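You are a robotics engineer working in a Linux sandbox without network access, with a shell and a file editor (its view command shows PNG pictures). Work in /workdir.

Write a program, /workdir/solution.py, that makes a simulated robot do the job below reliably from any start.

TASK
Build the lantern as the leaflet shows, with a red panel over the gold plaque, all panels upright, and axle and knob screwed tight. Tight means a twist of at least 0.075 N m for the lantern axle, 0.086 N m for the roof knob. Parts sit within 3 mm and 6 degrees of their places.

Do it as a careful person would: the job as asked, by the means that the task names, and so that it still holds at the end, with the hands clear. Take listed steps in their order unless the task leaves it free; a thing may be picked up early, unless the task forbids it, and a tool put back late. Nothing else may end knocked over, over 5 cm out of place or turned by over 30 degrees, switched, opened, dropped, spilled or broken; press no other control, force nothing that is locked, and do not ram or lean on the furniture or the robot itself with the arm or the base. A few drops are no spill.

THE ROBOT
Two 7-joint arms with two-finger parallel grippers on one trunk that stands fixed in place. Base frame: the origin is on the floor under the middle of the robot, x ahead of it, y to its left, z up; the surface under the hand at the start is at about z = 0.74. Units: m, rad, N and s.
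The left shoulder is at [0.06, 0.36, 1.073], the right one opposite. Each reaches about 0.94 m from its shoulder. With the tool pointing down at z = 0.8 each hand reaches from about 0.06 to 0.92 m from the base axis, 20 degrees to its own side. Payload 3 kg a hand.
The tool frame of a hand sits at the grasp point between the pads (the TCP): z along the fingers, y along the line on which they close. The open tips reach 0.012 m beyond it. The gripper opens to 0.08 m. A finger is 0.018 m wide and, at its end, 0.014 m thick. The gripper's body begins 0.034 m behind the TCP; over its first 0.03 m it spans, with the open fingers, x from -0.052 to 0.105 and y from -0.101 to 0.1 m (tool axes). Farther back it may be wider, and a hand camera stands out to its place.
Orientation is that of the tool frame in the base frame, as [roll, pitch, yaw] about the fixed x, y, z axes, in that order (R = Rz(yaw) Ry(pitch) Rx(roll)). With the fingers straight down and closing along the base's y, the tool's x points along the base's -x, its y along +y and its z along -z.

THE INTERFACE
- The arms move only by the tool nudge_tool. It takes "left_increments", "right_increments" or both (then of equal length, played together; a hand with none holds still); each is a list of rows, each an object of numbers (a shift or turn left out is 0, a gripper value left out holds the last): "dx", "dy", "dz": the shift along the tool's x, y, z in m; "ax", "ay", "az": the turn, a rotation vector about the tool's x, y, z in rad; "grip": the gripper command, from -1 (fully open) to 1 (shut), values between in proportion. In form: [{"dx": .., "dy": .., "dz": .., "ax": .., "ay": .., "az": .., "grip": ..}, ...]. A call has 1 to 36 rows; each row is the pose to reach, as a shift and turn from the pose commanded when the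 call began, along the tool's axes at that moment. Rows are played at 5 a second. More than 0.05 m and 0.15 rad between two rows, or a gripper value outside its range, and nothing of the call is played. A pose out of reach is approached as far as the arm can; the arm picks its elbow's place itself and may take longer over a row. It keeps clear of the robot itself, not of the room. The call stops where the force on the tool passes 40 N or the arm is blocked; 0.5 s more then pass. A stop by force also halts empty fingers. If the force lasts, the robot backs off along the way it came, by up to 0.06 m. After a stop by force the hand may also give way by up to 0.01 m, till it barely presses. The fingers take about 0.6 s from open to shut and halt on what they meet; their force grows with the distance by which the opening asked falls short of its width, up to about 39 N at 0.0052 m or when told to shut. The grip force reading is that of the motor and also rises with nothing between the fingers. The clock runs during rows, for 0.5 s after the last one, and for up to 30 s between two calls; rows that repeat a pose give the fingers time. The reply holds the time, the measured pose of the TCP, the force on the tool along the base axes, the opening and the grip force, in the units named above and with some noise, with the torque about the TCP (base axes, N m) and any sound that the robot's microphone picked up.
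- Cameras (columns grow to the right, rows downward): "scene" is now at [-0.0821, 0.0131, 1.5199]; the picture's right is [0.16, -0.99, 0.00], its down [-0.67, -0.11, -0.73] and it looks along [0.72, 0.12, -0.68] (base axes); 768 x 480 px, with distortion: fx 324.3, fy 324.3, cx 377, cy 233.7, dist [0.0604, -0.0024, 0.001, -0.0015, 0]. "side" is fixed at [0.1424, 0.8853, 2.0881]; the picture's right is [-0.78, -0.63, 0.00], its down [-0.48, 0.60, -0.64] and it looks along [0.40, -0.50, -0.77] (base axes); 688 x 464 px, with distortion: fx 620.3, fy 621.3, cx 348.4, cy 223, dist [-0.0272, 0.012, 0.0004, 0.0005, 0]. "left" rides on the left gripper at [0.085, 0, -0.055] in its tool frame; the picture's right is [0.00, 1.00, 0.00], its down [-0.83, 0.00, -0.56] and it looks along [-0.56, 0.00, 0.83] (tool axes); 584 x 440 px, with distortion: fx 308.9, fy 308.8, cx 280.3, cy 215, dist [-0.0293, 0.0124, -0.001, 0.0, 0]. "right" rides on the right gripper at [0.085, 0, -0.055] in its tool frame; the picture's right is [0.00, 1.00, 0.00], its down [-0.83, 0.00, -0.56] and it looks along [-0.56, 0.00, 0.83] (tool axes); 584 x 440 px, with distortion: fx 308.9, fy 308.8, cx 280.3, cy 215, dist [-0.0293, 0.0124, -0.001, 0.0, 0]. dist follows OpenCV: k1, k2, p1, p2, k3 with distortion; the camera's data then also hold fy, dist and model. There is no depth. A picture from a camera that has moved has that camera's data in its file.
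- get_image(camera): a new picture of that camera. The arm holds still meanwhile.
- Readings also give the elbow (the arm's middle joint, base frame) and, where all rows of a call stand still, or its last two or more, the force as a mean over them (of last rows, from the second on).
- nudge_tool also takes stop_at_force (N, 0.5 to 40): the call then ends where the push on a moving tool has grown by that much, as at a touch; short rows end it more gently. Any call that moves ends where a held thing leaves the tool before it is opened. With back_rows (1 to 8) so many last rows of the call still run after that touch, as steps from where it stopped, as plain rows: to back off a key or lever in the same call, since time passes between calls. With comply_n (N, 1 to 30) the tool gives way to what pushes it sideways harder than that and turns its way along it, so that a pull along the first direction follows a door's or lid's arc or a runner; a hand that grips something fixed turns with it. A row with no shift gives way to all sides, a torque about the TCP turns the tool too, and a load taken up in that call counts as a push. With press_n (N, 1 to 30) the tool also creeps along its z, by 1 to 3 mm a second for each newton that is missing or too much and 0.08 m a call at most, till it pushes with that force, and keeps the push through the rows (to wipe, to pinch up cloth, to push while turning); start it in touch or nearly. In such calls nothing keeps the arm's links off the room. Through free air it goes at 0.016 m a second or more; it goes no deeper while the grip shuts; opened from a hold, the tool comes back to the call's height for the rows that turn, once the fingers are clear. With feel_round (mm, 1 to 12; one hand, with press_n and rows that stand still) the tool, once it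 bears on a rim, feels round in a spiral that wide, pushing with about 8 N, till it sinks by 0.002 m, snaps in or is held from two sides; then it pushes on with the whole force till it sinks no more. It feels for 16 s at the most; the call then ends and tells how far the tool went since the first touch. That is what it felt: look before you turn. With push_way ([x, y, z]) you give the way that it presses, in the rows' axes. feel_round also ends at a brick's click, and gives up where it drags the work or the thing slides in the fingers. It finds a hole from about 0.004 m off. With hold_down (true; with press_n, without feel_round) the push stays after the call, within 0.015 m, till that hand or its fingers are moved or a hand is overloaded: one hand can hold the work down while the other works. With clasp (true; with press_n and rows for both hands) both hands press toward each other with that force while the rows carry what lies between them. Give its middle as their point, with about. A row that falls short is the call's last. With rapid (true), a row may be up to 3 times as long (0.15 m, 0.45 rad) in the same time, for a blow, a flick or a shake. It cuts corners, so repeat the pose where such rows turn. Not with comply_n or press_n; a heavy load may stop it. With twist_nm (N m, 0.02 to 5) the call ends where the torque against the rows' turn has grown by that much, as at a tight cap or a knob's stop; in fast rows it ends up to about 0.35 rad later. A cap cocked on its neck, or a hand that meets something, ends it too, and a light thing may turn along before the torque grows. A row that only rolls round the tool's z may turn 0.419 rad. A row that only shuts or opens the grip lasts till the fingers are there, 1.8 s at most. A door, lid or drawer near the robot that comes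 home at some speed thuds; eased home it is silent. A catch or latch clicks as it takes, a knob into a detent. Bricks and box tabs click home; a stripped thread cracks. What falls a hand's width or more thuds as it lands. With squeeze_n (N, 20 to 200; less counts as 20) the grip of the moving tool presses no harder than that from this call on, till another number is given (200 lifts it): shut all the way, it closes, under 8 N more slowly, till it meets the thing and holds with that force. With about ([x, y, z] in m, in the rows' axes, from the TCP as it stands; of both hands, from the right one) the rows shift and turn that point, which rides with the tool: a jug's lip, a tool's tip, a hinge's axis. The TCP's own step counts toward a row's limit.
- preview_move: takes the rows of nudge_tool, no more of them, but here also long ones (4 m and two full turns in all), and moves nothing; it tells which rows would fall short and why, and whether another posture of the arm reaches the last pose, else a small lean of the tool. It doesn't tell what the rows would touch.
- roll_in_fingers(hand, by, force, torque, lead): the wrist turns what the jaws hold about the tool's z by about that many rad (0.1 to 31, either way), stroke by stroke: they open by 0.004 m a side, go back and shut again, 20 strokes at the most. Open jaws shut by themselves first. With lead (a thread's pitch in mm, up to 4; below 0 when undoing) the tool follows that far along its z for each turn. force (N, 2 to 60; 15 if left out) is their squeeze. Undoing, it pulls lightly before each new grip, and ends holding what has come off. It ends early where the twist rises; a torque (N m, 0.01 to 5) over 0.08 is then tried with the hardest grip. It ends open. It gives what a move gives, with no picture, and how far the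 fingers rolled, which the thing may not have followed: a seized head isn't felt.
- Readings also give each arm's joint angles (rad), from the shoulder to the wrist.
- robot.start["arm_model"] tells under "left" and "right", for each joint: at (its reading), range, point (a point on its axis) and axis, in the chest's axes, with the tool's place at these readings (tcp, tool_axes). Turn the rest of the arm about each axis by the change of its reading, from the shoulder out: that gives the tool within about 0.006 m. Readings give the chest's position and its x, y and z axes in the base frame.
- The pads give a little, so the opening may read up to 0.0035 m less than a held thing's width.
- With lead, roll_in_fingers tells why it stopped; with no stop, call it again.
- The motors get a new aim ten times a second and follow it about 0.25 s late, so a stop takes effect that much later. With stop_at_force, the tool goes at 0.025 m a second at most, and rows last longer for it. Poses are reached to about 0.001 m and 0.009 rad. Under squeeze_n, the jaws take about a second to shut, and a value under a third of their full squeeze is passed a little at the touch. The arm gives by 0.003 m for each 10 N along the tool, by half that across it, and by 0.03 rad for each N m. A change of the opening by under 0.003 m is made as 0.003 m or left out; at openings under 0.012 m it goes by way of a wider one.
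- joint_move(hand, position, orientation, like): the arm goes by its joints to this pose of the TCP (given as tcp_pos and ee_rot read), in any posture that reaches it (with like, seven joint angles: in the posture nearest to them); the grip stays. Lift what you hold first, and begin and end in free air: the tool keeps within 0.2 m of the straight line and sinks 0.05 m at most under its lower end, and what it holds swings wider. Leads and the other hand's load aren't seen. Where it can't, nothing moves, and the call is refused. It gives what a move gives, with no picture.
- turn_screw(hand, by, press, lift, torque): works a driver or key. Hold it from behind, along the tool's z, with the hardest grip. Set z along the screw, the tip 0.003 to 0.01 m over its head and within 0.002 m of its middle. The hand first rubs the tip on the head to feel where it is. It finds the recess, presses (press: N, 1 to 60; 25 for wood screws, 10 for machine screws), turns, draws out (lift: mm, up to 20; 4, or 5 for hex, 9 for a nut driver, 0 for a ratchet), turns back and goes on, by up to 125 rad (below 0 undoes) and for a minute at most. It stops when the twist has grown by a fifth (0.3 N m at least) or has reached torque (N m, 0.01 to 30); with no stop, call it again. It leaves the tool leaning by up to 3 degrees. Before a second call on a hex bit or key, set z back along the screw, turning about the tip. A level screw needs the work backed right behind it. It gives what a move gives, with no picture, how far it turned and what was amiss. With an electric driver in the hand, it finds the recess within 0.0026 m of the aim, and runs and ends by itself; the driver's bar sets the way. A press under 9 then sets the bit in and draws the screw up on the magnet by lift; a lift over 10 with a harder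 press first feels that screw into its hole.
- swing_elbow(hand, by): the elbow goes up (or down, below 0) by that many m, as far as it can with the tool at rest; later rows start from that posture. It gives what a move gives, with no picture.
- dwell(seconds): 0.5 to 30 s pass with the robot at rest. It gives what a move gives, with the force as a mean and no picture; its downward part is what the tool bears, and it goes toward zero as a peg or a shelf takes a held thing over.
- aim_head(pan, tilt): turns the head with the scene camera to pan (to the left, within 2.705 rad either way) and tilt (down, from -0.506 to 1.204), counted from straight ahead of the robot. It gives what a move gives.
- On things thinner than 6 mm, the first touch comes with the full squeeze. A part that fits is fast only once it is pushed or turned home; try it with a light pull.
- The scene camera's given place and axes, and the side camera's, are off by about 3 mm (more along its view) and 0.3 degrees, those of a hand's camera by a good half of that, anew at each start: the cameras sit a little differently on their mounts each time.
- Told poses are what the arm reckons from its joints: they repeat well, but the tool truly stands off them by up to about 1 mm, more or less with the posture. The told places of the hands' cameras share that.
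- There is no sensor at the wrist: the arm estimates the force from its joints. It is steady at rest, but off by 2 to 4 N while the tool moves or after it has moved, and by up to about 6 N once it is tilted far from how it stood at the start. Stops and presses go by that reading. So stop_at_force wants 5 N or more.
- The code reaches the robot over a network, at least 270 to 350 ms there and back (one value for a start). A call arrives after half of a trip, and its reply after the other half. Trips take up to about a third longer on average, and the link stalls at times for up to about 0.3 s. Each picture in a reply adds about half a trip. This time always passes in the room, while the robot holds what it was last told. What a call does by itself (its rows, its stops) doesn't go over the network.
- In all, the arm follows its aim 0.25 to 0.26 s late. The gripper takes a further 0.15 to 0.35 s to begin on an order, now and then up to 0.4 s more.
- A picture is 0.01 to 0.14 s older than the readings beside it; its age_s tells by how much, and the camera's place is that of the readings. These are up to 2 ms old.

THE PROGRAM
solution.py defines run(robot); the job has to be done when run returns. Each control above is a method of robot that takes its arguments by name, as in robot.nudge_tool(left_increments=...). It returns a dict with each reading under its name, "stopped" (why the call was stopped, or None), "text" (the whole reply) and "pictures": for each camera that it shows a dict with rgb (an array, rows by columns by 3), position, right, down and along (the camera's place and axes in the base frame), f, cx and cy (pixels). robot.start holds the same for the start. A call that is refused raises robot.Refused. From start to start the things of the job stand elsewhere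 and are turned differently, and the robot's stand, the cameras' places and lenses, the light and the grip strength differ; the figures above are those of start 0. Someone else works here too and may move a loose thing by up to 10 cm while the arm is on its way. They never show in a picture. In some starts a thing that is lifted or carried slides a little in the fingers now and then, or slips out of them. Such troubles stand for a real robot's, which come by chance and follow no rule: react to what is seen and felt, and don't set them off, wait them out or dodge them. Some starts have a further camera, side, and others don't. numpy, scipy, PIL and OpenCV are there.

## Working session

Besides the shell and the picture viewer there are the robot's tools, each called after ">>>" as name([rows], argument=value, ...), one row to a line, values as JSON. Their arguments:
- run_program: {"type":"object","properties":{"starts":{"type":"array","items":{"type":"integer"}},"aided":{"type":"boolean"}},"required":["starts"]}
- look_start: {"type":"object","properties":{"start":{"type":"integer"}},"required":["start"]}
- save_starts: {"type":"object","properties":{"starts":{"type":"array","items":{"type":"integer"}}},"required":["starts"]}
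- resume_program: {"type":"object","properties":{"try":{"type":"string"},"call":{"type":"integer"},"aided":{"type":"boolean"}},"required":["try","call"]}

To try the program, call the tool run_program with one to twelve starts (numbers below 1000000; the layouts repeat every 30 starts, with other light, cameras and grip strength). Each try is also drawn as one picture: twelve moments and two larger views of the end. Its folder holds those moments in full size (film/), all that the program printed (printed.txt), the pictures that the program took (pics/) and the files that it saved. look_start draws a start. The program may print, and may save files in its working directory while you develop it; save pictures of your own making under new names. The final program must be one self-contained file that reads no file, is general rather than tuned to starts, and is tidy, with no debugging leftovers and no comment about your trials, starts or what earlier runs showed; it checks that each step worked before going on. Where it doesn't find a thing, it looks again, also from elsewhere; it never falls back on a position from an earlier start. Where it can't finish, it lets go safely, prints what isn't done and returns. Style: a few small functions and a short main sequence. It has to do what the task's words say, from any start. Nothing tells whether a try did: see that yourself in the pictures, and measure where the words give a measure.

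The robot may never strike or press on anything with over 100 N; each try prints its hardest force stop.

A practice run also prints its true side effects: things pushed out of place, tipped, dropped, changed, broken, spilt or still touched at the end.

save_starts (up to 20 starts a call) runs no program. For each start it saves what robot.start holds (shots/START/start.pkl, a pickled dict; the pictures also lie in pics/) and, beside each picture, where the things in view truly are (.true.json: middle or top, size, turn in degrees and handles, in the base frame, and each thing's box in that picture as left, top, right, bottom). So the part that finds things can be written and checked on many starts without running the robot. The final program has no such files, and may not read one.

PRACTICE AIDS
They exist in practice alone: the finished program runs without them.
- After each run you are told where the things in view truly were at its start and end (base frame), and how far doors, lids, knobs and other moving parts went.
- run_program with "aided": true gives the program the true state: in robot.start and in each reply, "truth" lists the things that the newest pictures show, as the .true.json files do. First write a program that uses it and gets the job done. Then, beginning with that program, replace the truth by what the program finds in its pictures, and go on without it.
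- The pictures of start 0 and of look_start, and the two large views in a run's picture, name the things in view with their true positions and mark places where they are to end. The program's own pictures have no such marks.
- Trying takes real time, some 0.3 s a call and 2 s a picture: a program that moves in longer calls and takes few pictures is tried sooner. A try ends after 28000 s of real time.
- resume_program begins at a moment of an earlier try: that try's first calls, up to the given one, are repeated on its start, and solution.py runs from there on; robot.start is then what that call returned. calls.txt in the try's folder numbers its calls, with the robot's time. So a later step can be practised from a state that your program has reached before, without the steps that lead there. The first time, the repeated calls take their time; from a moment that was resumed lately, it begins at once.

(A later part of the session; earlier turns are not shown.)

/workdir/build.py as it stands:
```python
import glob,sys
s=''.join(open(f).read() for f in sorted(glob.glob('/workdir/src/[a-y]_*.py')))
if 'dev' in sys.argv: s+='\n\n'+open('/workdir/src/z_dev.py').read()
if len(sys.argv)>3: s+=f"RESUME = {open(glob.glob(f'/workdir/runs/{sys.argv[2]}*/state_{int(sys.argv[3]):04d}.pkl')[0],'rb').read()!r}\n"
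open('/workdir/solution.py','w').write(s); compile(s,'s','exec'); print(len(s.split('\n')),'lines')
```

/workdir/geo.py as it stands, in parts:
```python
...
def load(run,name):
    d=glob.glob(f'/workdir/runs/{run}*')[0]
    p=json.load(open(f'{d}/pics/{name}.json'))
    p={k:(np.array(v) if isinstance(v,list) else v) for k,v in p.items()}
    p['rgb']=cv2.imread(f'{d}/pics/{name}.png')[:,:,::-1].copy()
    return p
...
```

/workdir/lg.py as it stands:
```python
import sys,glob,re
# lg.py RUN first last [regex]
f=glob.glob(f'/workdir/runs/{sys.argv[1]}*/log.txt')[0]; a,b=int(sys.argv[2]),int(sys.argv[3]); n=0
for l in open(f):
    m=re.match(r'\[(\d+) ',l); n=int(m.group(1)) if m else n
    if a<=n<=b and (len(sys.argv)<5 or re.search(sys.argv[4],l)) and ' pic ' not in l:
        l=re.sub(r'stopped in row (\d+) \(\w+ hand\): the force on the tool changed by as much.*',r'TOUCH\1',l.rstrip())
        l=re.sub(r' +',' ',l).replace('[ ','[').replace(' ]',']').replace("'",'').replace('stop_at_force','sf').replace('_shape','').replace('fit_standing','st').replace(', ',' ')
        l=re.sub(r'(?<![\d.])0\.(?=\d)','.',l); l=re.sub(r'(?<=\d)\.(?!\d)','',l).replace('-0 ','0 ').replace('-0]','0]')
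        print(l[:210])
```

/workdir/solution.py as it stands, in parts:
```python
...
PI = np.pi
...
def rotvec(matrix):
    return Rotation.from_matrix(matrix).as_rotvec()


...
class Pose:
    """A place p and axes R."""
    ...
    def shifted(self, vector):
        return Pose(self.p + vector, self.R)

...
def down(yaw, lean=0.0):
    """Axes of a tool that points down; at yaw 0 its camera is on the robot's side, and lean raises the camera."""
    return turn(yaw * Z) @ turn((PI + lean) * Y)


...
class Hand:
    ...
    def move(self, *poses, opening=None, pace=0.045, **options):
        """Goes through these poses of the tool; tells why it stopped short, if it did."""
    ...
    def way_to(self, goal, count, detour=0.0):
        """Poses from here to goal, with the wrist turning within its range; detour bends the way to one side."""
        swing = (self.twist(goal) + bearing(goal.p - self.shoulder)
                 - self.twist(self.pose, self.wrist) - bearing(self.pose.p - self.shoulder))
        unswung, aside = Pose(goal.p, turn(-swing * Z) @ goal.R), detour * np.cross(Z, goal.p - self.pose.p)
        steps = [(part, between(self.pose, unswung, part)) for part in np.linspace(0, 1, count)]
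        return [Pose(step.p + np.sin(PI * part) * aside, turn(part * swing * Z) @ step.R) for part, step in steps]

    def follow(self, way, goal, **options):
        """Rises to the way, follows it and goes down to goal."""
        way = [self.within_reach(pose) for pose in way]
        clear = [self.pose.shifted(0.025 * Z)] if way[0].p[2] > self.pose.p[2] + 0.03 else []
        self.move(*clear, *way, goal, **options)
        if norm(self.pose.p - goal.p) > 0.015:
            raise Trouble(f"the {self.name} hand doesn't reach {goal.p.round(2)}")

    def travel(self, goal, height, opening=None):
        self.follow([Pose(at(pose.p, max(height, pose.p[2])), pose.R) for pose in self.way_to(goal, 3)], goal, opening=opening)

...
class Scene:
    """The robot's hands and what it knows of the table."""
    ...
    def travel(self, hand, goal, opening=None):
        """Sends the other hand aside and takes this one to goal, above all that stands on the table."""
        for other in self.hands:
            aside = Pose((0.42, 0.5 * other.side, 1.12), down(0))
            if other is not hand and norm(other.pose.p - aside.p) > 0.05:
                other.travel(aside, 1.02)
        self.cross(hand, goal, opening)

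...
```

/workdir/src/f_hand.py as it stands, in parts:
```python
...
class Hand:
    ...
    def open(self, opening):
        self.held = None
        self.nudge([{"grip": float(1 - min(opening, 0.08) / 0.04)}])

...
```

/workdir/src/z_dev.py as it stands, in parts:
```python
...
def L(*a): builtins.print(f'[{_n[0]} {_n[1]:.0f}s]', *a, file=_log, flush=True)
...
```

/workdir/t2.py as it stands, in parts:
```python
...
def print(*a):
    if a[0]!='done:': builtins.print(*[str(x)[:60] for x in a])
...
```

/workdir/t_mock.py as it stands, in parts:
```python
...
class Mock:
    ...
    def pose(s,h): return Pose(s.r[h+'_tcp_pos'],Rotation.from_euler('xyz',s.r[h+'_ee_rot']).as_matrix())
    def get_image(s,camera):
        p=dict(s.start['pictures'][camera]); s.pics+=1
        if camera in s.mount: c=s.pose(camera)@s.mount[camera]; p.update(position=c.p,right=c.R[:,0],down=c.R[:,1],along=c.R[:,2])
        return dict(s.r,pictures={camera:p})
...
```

View /workdir/tmp/a.png

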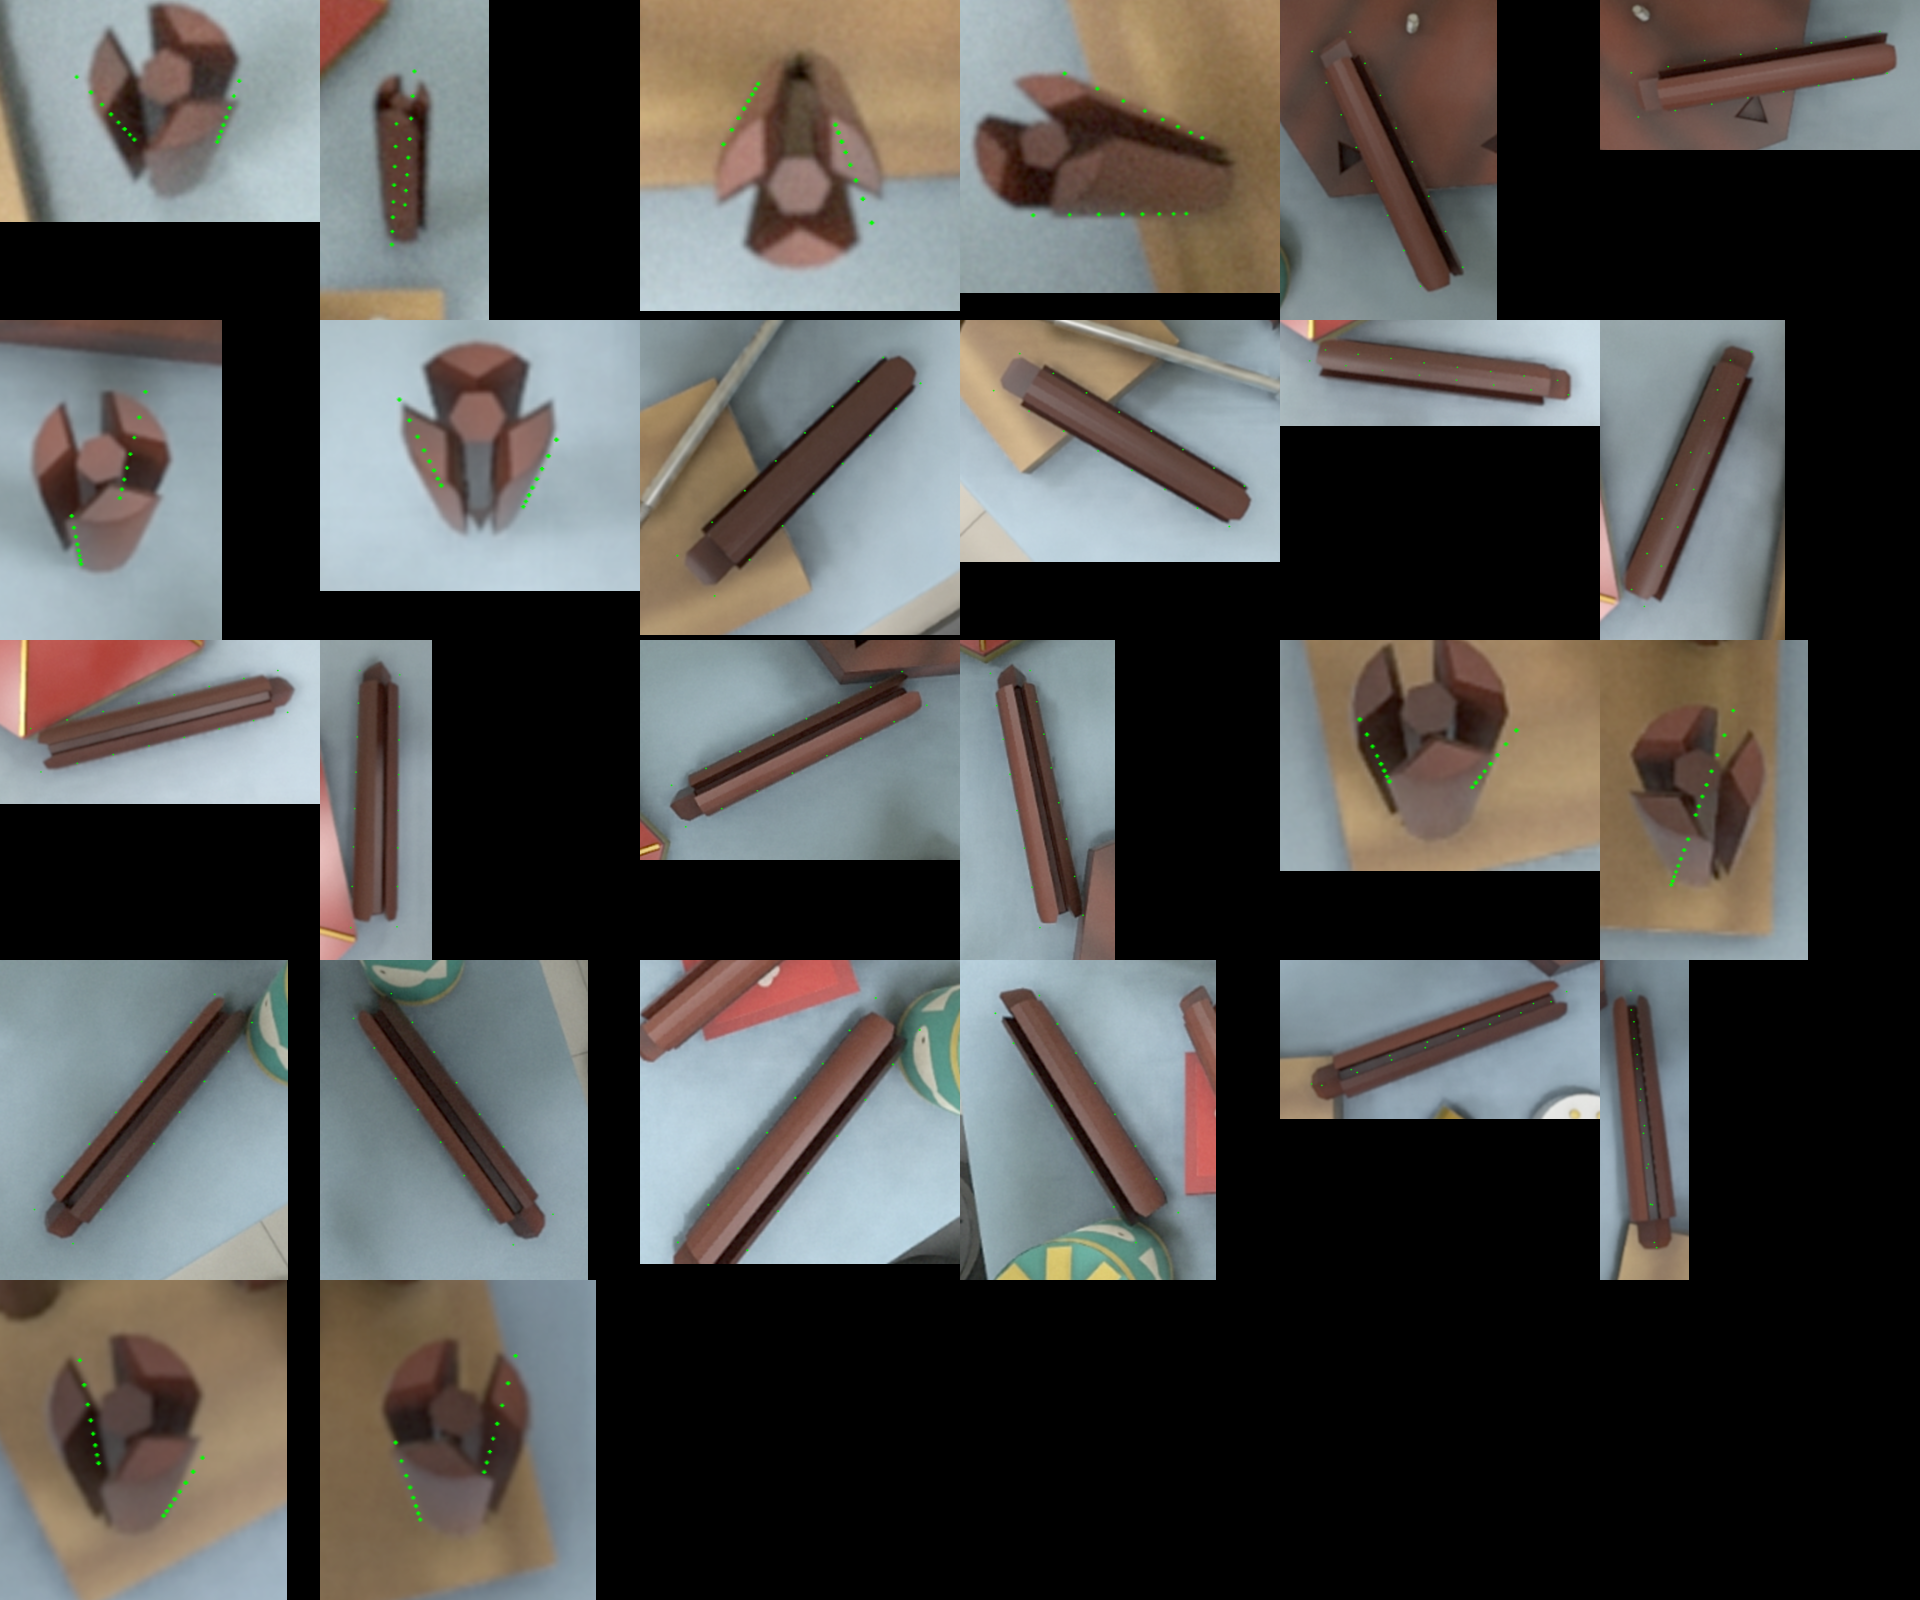

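```bash
cd /workdir && grep -h -E "left the tool|slid" runs/025*/log.txt | cut -c1-200; grep -H trouble runs/025*/printed.txt | cut -c1-200; python lg.py 025_start60 17 33 'search|plan|knob'; python lg.py 025_start63 90 101 'nudge|plan|see|lamp'; python lg.py 025_start66 38 60 'nudge' | cut -c1-200 | head; python - <<'E'
import pickle,numpy as np
s=pickle.load(open('shots/0/start.pkl','rb')); print([j['range'] for j in s['arm_model']['left']['joints']] if 'joints' in s['arm_model']['left'] else s['arm_model']['left'])
E
```

```text
runs/025_start60/printed.txt:post trouble the left hand doesn't reach [0.76 0.28 0.94]
runs/025_start60/printed.txt:red trouble no hand gets at the red panel 0
runs/025_start63/printed.txt:lamp trouble the fingers met something on their way to the lamp
runs/025_start66/printed.txt:red trouble the right hand doesn't reach [ 0.22 -0.36  0.88]
runs/025_start66/printed.txt:yellow trouble the right hand doesn't reach [ 0.8  -0.38  0.92]
runs/025_start66/printed.txt:axle trouble the right hand doesn't reach [ 0.42 -0.5   1.12]
runs/025_start66/printed.txt:post trouble no hand gets at the post 5
runs/025_start66/printed.txt:lamp trouble the right hand doesn't reach [ 0.58 -0.01  0.81]
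[18 38s] search [base] [.864 .082 .74] yaw 2.41 score .93
[18 38s] search [roof] [.94 .406 .74] yaw .34 score .85
[18 38s] search [block] [.692 .402 .74] yaw -.00 score .81
[18 38s] search [comb] [.708 -.198 .74] yaw -1.85 score .71
[18 38s] search [drum] [.668 .01 .74] yaw .00 score .53
[18 38s] search [leaflet] [1.044 -.214 .74] yaw .00 score .93
[18 38s] search [lamp] [.608 .214 .74] yaw .00 score .96
[18 38s] search [knob] [.644 .106 .74] yaw .00 score .88
[18 38s] knob [.6448 .1082 .74] [0 0 1] share .69
[31 69s] search [base] [.864 .082 .74] yaw 2.41 score .94
[31 69s] search [roof] [.94 .394 .74] yaw .07 score .67
[31 69s] search [block] [.692 .398 .74] yaw -.00 score .75
[31 69s] search [comb] [.708 -.198 .74] yaw -1.85 score .72
[31 69s] search [drum] [.668 .01 .74] yaw .00 score .53
[31 69s] search [leaflet] [1.044 -.214 .74] yaw .00 score .92
[31 69s] search [lamp] [.608 .214 .74] yaw .00 score .94
[31 69s] search [knob] [.644 .11 .74] yaw .00 score .88
[31 69s] knob [.645 .1084 .74] [0 0 1] share .71
[91 198s] nudge r 12 [.4204 -.4998 1.1199] F [.6 1.5 -2.0] o .0796 .1
[92 200s] nudge l 8 [.7236 .332 .8817] F [.1 1.9 -1.5] o .0799 .1
[94 204s] nudge l 14 [.7027 .3033 .8821] F [-.2 .1 -.5] o .0799 .0
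[95 204s] plan lamp left twists -.23 -.20 stretch .466 .580 cost .1 .0 lean .00 [.6 0 1] .0s
[96 208s] nudge l 13 [.5171 .0745 .807] F [.0 .3 -.6] o .072 .2
[97 208s] fit st lamp [.5193 .0732 .7406] d [1.1 -.2 .6] [0 0 0] share .94
[98 211s] nudge l 2 {sf: 10} [.5193 .0731 .776] F [-.2 1.9 1.6] o .072 .0 TOUCH2
[99 213s] nudge l 1 [.5194 .0732 .776] F [-.1 1.8 .7] o .0799 .0
[100 214s] nudge r 1 [.4206 -.4994 1.1196] F [.5 .0 .4] o .0796 .0
[101 217s] nudge l 14 [.6591 .2791 1.1204] F [.6 1.8 -.1] o .0799 .2
[39 87s] nudge l 10 [.4205 .5008 1.1203] F [-.8 .6 -1.7] o .08 .1
[40 92s] nudge r 14 [.2306 -.3304 .8812] F [1.0 .2 .2] o .0796 .0
[42 95s] nudge r 12 [.2261 -.3437 .8857] F [-.1 2.0 -2.9] o .0796 .0 right hand out of reach approached as far as the arm can: row 6 (row 6: joint 2 4 at its end (1 is at the sh
[43 96s] nudge l 1 [.4209 .5003 1.1205] F [-.4 .3 -1.5] o .08 .1
[44 97s] nudge r 1 [.2261 -.3437 .8856] F [.1 2.0 -2.8] o .0796 .1
[45 98s] nudge r 15 [.2266 -.3437 .9052] F [2.0 1.5 -3.0] o .0796 .1 right hand out of reach approached as far as the arm can: row 1 (row 1: the arm would meet the robots body;
[46 100s] nudge r 16 [.2265 -.3437 .9051] F [2.1 1.4 -2.8] o .0232 .0 right hand out of reach approached as far as the arm can: row 1 (row 1: the arm would meet the robots body;
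[47 101s] nudge l 1 [.4208 .5003 1.1205] F [-.4 .2 -1.5] o .08 .2
[48 102s] nudge r 1 [.2265 -.3437 .9051] F [2.1 1.4 -2.9] o .0796 .1
[49 103s] nudge r 14 [.2265 -.3437 .9051] F [2.0 1.4 -3.0] o .0796 .0 right hand out of reach approached as far as the arm can: row 1 (row 1: the arm would meet the robots body;
{'at': [-0.96447, -0.3564, 0.00192, 2.51799, 0.00157, 0.97948, -0.96342], 'range': [[-2.86234, 2.86234], [-1.72788, 1.72788], [-2.86234, 2.86234], [0.10472, 3.03687], [-2.86234, 2.86234], [-0.57596, 3.12414], [-3.64774, 2.07694]], 'point': [[0.06, 0.36, 0.0], [0.06, 0.36, 0.0], [-0.0028, 0.2694, 0.2961], [0.0413, 0.3328, 0.3249], [0.2497, 0.6323, 0.1796], [0.2497, 0.6323, 0.1796], [0.3, 0.7046, 0.0726]], 'axis': [[0.0, 0.0, -1.0], [-0.8217, 0.5699, 0.0], [0.1989, 0.2868, -0.9371], [-0.8207, 0.5713, 0.0007], [-0.4742, -0.6818, 0.557], [-0.8212, 0.5706, -0.0006], [-0.0008, -0.0001, 1.0]], 'slides': [False, False, False, False, False, False, False], 'tcp': [0.3001, 0.7046, -0.0274], 'tool_axes': [[-1.0, -0.0001, -0.0008], [-0.0001, 1.0, 0.0001], [0.0008, 0.0001, -1.0]]}
```

```bash
cd /workdir && python lg.py 025_start60 19 27 'nudge|plan' | cut -c1-330; cat > exp2.py <<'E'
def _run(robot):
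    scene = Scene(robot)
    for giver, taker in (scene.hands, scene.hands[::-1]):
        for x, y, z, point, tw in ((0.56, 0.0, 1.06, -PI / 2, 2.0), (0.6, -0.12, 1.08, -1.2, -2.0)):
            try:
                s = giver.side
                giver.travel(Pose((0.6, 0.3 * s, 1.1), down(tw - s * PI / 4)), 1.1, 0.024)
                taker.travel(Pose((0.42, -0.5 * s, 1.12), down(0)), 1.1, 0.04)
                G = Pose((x, y * s, z), down(point * s, -PI / 2))
                giver.follow(giver.way_to(G, 8), G)
                rep = robot.dwell(seconds=.5); L(rep[giver.name + '_joint angles'], rep[giver.name + '_elbow'], rotvec(giver.pose.R.T @ G.R))
                for yaw, dz in ((0, 0.055), (-s * PI / 2, 0.055)):
                    T = Pose(G.p + dz * Z, down(yaw + point * s + s * PI / 2))
                    taker.travel(T.shifted(0.06 * Z), 1.1)
                    taker.move(T, stop_at_force=10); L('taker gap', taker.pose.p - T.p)
                    robot.get_image(camera='scene')
                giver.move(G @ Pose((0, 0, -0.08))); L('giver gap', giver.pose.p - G @ (0, 0, -.08))
                taker.move(taker.pose.shifted((0, -0.08 * s, 0)))
                giver.travel(Pose((0.42, 0.5 * s, 1.12), down(0)), 1.02)
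                rep = robot.dwell(seconds=.5); L(rep[giver.name + '_joint angles'], rep[giver.name + '_elbow'])
            except Trouble as e: print('trouble', e)
E
python build.py dev && cat exp2.py >> solution.py
```

```text
[20 47s] nudge r 12 [.4201 -.4991 1.1208] F [2.2 1.8 .1] o .08 .1
[21 50s] nudge l 13 [.7975 .3149 .9386] F [-.6 -.5 -.2] o .08 .1
[23 53s] nudge l 25 [.7912 .3109 .9922] F [-.1 -.1 -1.8] o .08 .1 left hand out of reach approached as far as the arm can: row 7 (row 7: the arm is stretched; short by .001 m
[24 58s] nudge l 20 [.766 .2887 .9929] F [1.0 .1 .1] o .08 .0 left hand out of reach approached as far as the arm can: row 16 (row 16: joint 7 at its end (1 is at the shou
[25 59s] nudge l 1 [.7658 .2891 .9926] F [1.0 .1 .1] o .08 .1
[26 60s] nudge r 1 [.4203 -.4991 1.1208] F [2.4 2.8 -1.5] o .08 .1
[27 66s] nudge l 24 [.6597 .28 1.1205] F [.0 -.5 -.2] o .08 .0
1332 lines
```

>>> run_program(starts=[60], aided=true)

```text
start 60: the program ran to its end; ended at 160 s after 57 calls; force stops 0; side effects: none; picture: runs/026_start60/film.png
truly, at the start (base frame, m): lantern base middle [0.862, 0.076, 0.759], turned -101.0 degrees; ring lamp middle [0.609, 0.21, 0.75], turned -122.0 degrees; carp drum middle [0.669, 0.007, 0.775], turned 178.0 degrees; grooved post middle [0.662, 0.505, 0.817], turned 0.0 degrees; grooved post middle [0.662, 0.43, 0.817], turned 0.0 degrees; grooved post middle [0.662, 0.355, 0.817], turned 0.0 degrees; grooved post middle [0.728, 0.505, 0.817], turned 0.0 degrees; grooved post middle [0.728, 0.43, 0.817], turned 0.0 degrees; grooved post middle [0.728, 0.355, 0.817], turned 0.0 degrees; red silk panel middle [0.67, -0.136, 0.809], turned -101.0 degrees; yellow silk panel middle [0.65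, -0.244, 0.809], turned -101.0 degrees; red silk panel middle [0.721, -0.146, 0.809], turned -101.0 degrees; yellow silk panel middle [0.701, -0.254, 0.809], turned -101.0 degrees; red silk panel middle [0.772, -0.155, 0.809], turned -101.0 degrees; yellow silk panel middle [0.747, -0.263, 0.809], turned -101.0 degrees; lantern roof middle [0.949, 0.404, 0.767], turned 79.0 degrees
truly, at the end (base frame, m): lantern base middle [0.862, 0.076, 0.759], turned -101.0 degrees; ring lamp middle [0.609, 0.21, 0.75], turned -122.0 degrees; carp drum middle [0.669, 0.007, 0.775], turned 178.0 degrees; grooved post middle [0.662, 0.505, 0.817], turned 0.0 degrees; grooved post middle [0.662, 0.43, 0.817], turned 0.0 degrees; grooved post middle [0.662, 0.355, 0.817], turned 0.0 degrees; grooved post middle [0.728, 0.505, 0.817], turned 0.0 degrees; grooved post middle [0.728, 0.43, 0.817], turned 0.0 degrees; grooved post middle [0.728, 0.355, 0.817], turned 0.0 degrees; red silk panel middle [0.67, -0.136, 0.809], turned -101.0 degrees; yellow silk panel middle [0.65, -0.244, 0.809], turned -101.0 degrees; red silk panel middle [0.721, -0.146, 0.809], turned -101.0 degrees; yellow silk panel middle [0.701, -0.254, 0.809], turned -101.0 degrees; red silk panel middle [0.772, -0.155, 0.809], turned -101.0 degrees; yellow silk panel middle [0.747, -0.263, 0.809], turned -101.0 degrees; lantern roof middle [0.949, 0.404, 0.767], turned 79.0 degrees
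end at call 57 time 160.2
```

```bash
cd /workdir && cut -c1-300 runs/026_start60/log.txt | sed -E 's/ +/ /g; s/F \[[^]]*\]//' | grep -v ' pic ' | tail -n +3 | cut -c1-260
```

```text
[1 3s] nudge l 12 [0.6001, 0.2996, 1.0995]  o 0.0238 0.1 
[2 5s] nudge r 5 [0.4197, -0.4998, 1.1201]  o 0.04 0.1 
[3 13s] nudge l 30 [0.5603, 0.0005, 1.0607]  o 0.0238 0.1 
[4 14s] dwell r 0 {'seconds': 0.5} [0.4201, -0.4998, 1.12]  o 0.04 0.1 
[4 14s] [-0.941, 1.724, 1.529, 2.288, -0.417, 0.23, -1.288] [0.3099, 0.5629, 1.021] [0.0018 0.0047 0.0009]
[5 18s] nudge r 14 [0.5599, 0.0003, 1.1748]  o 0.04 0.0 
[6 21s] nudge r 2 {'stop_at_force': 10} [0.5603, -0.0001, 1.1154]  o 0.04 0.0 
[6 21s] taker gap [ 0.0003 -0.0001 0.0004]
[8 26s] nudge r 14 [0.5598, 0.0001, 1.1743]  o 0.04 0.1 
[9 29s] nudge r 2 {'stop_at_force': 10} [0.56, -0.0007, 1.1155]  o 0.04 0.0 
[9 29s] taker gap [ 0. -0.0007 0.0005]
[11 31s] nudge l 2 [0.5596, 0.0792, 1.0608]  o 0.0238 0.0 
[11 31s] giver gap [-0.0004 -0.0008 0.0008]
[12 32s] nudge r 2 [0.5596, -0.0796, 1.1156]  o 0.04 0.0 
[13 37s] nudge l 20 [0.4191, 0.4998, 1.1214]  o 0.0238 0.0 
[14 38s] dwell r 0 {'seconds': 0.5} [0.5597, -0.08, 1.1151]  o 0.04 0.0 
[14 38s] [-2.539, 0.799, 2.361, 2.435, -0.543, 1.374, 0.12] [-0.06, 0.513, 1.335]
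[15 44s] nudge l 24 [0.6008, 0.3, 1.0993]  o 0.0238 0.2 
[16 48s] nudge r 14 [0.4197, -0.5007, 1.1207]  o 0.04 0.1 
[17 54s] nudge l 23 [0.5996, -0.1203, 1.0808]  o 0.0238 0.1 
[18 55s] dwell r 0 {'seconds': 0.5} [0.4203, -0.5002, 1.1208]  o 0.04 0.2 
[18 55s] [-0.461, 1.471, 1.482, 2.077, -0.25, -0.428, -1.257] [0.3791, 0.427, 1.0972] [-0.001 0.0047 -0.0049]
[19 58s] nudge r 12 [0.5991, -0.1188, 1.1958]  o 0.04 0.2 
[20 62s] nudge r 2 {'stop_at_force': 10} [0.6, -0.1203, 1.1342]  o 0.04 0.1 
[20 62s] taker gap [ 0. -0.0003 -0.0008]
[22 66s] nudge r 14 [0.5996, -0.1202, 1.1956]  o 0.04 0.0 
[23 69s] nudge r 2 {'stop_at_force': 10} [0.5997, -0.1194, 1.1348]  o 0.04 0.1 
[23 69s] taker gap [-0.0003 0.0006 -0.0002]
[25 71s] nudge l 2 [0.5709, -0.0456, 1.081]  o 0.0238 0.0 
[25 71s] giver gap [-0.0001 -0.0002 0.001 ]
[26 73s] nudge r 2 [0.6004, -0.2005, 1.134]  o 0.04 0.1 
[27 77s] nudge l 18 [0.4213, 0.5005, 1.1227]  o 0.0238 0.0 
[28 79s] dwell r 0 {'seconds': 0.5} [0.6004, -0.2004, 1.1341]  o 0.04 0.2 
[28 79s] [-2.527, 0.803, 2.354, 2.428, -0.548, 1.375, 0.119] [-0.0593, 0.515, 1.335]
[29 84s] nudge r 23 [0.5999, -0.2731, 1.1101]  o 0.0241 0.2 
[30 87s] nudge r 9 [0.6004, -0.3002, 1.0993]  o 0.0241 0.0 
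[31 89s] nudge l 4 [0.4205, 0.5002, 1.1193]  o 0.0398 0.0 
[32 95s] nudge r 23 [0.5594, -0.0002, 1.0595]  o 0.0241 0.0 
[33 96s] dwell r 0 {'seconds': 0.5} [0.5595, -0.0004, 1.0596]  o 0.0241 0.1 
[33 96s] [2.201, -1.611, -1.6, 2.304, -0.108, 0.208, -1.506] [0.3131, -0.5661, 1.058] [ 0.0014 -0.0061 -0.0064]
[34 100s] nudge l 14 [0.5618, 0.0006, 1.1749]  o 0.0398 0.1 
[35 103s] nudge l 2 {'stop_at_force': 10} [0.5609, 0.0001, 1.1153]  o 0.0398 0.1 
[35 103s] taker gap [0.0009 0.0001 0.0003]
[37 108s] nudge l 14 [0.5593, 0.0002, 1.1749]  o 0.0398 0.1 
[38 111s] nudge l 2 {'stop_at_force': 10} [0.56, -0.0006, 1.1154]  o 0.0398 0.0 
[38 111s] taker gap [ 0. -0.0006 0.0004]
[40 113s] nudge r 2 [0.5603, -0.08, 1.0601]  o 0.0241 0.0 
[40 113s] giver gap [0.0003 0. 0.0001]
[41 114s] nudge l 2 [0.5597, 0.0792, 1.1145]  o 0.0398 0.1 
[42 119s] nudge r 20 [0.4188, -0.4997, 1.1185]  o 0.0241 0.1 
[43 120s] dwell r 0 {'seconds': 0.5} [0.4188, -0.4996, 1.1186]  o 0.0241 0.0 
[43 120s] [0.038, -0.579, -0.354, 2.475, -0.202, 1.218, -0.19] [-0.0471, -0.3929, 1.3801]
[44 124s] nudge r 12 [0.6005, -0.2999, 1.0998]  o 0.0241 0.0 
[45 127s] nudge l 14 [0.4191, 0.5005, 1.1208]  o 0.0398 0.1 
[46 135s] nudge r 30 [0.5979, 0.1196, 1.0801]  o 0.0241 0.1 
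[47 136s] dwell r 0 {'seconds': 0.5} [0.5979, 0.1197, 1.08]  o 0.0241 0.0 
[47 136s] [-0.463, 1.616, 1.559, 1.644, -2.843, -0.026, 1.227] [0.379, -0.4269, 1.0579] [ 0.006 -0.0001 0.0002]
[48 140s] nudge l 12 [0.5995, 0.1185, 1.1939]  o 0.0398 0.0 
[49 143s] nudge l 2 {'stop_at_force': 10} [0.5993, 0.1202, 1.1349]  o 0.0398 0.0 
[49 143s] taker gap [-0.0007 0.0002 -0.0001]
[51 147s] nudge l 14 [0.6, 0.1205, 1.195]  o 0.0398 0.0 
[52 150s] nudge l 2 {'stop_at_force': 10} [0.6007, 0.1206, 1.1347]  o 0.0398 0.1 
[52 150s] taker gap [ 0.0007 0.0006 -0.0003]
[54 153s] nudge r 2 [0.5712, 0.0456, 1.0798]  o 0.0241 0.0 
[54 153s] giver gap [ 0.0002 0.0002 -0.0002]
[55 154s] nudge l 2 [0.601, 0.2007, 1.1353]  o 0.0398 0.1 
[56 159s] nudge r 18 [0.4206, -0.5001, 1.1208]  o 0.0241 0.1 
[57 160s] dwell r 0 {'seconds': 0.5} [0.421, -0.5002, 1.1208]  o 0.0241 0.1 
[57 160s] [-2.285, 1.016, 2.229, 2.403, -0.737, 1.529, 0.288] [-0.0488, -0.5861, 1.2832]
```

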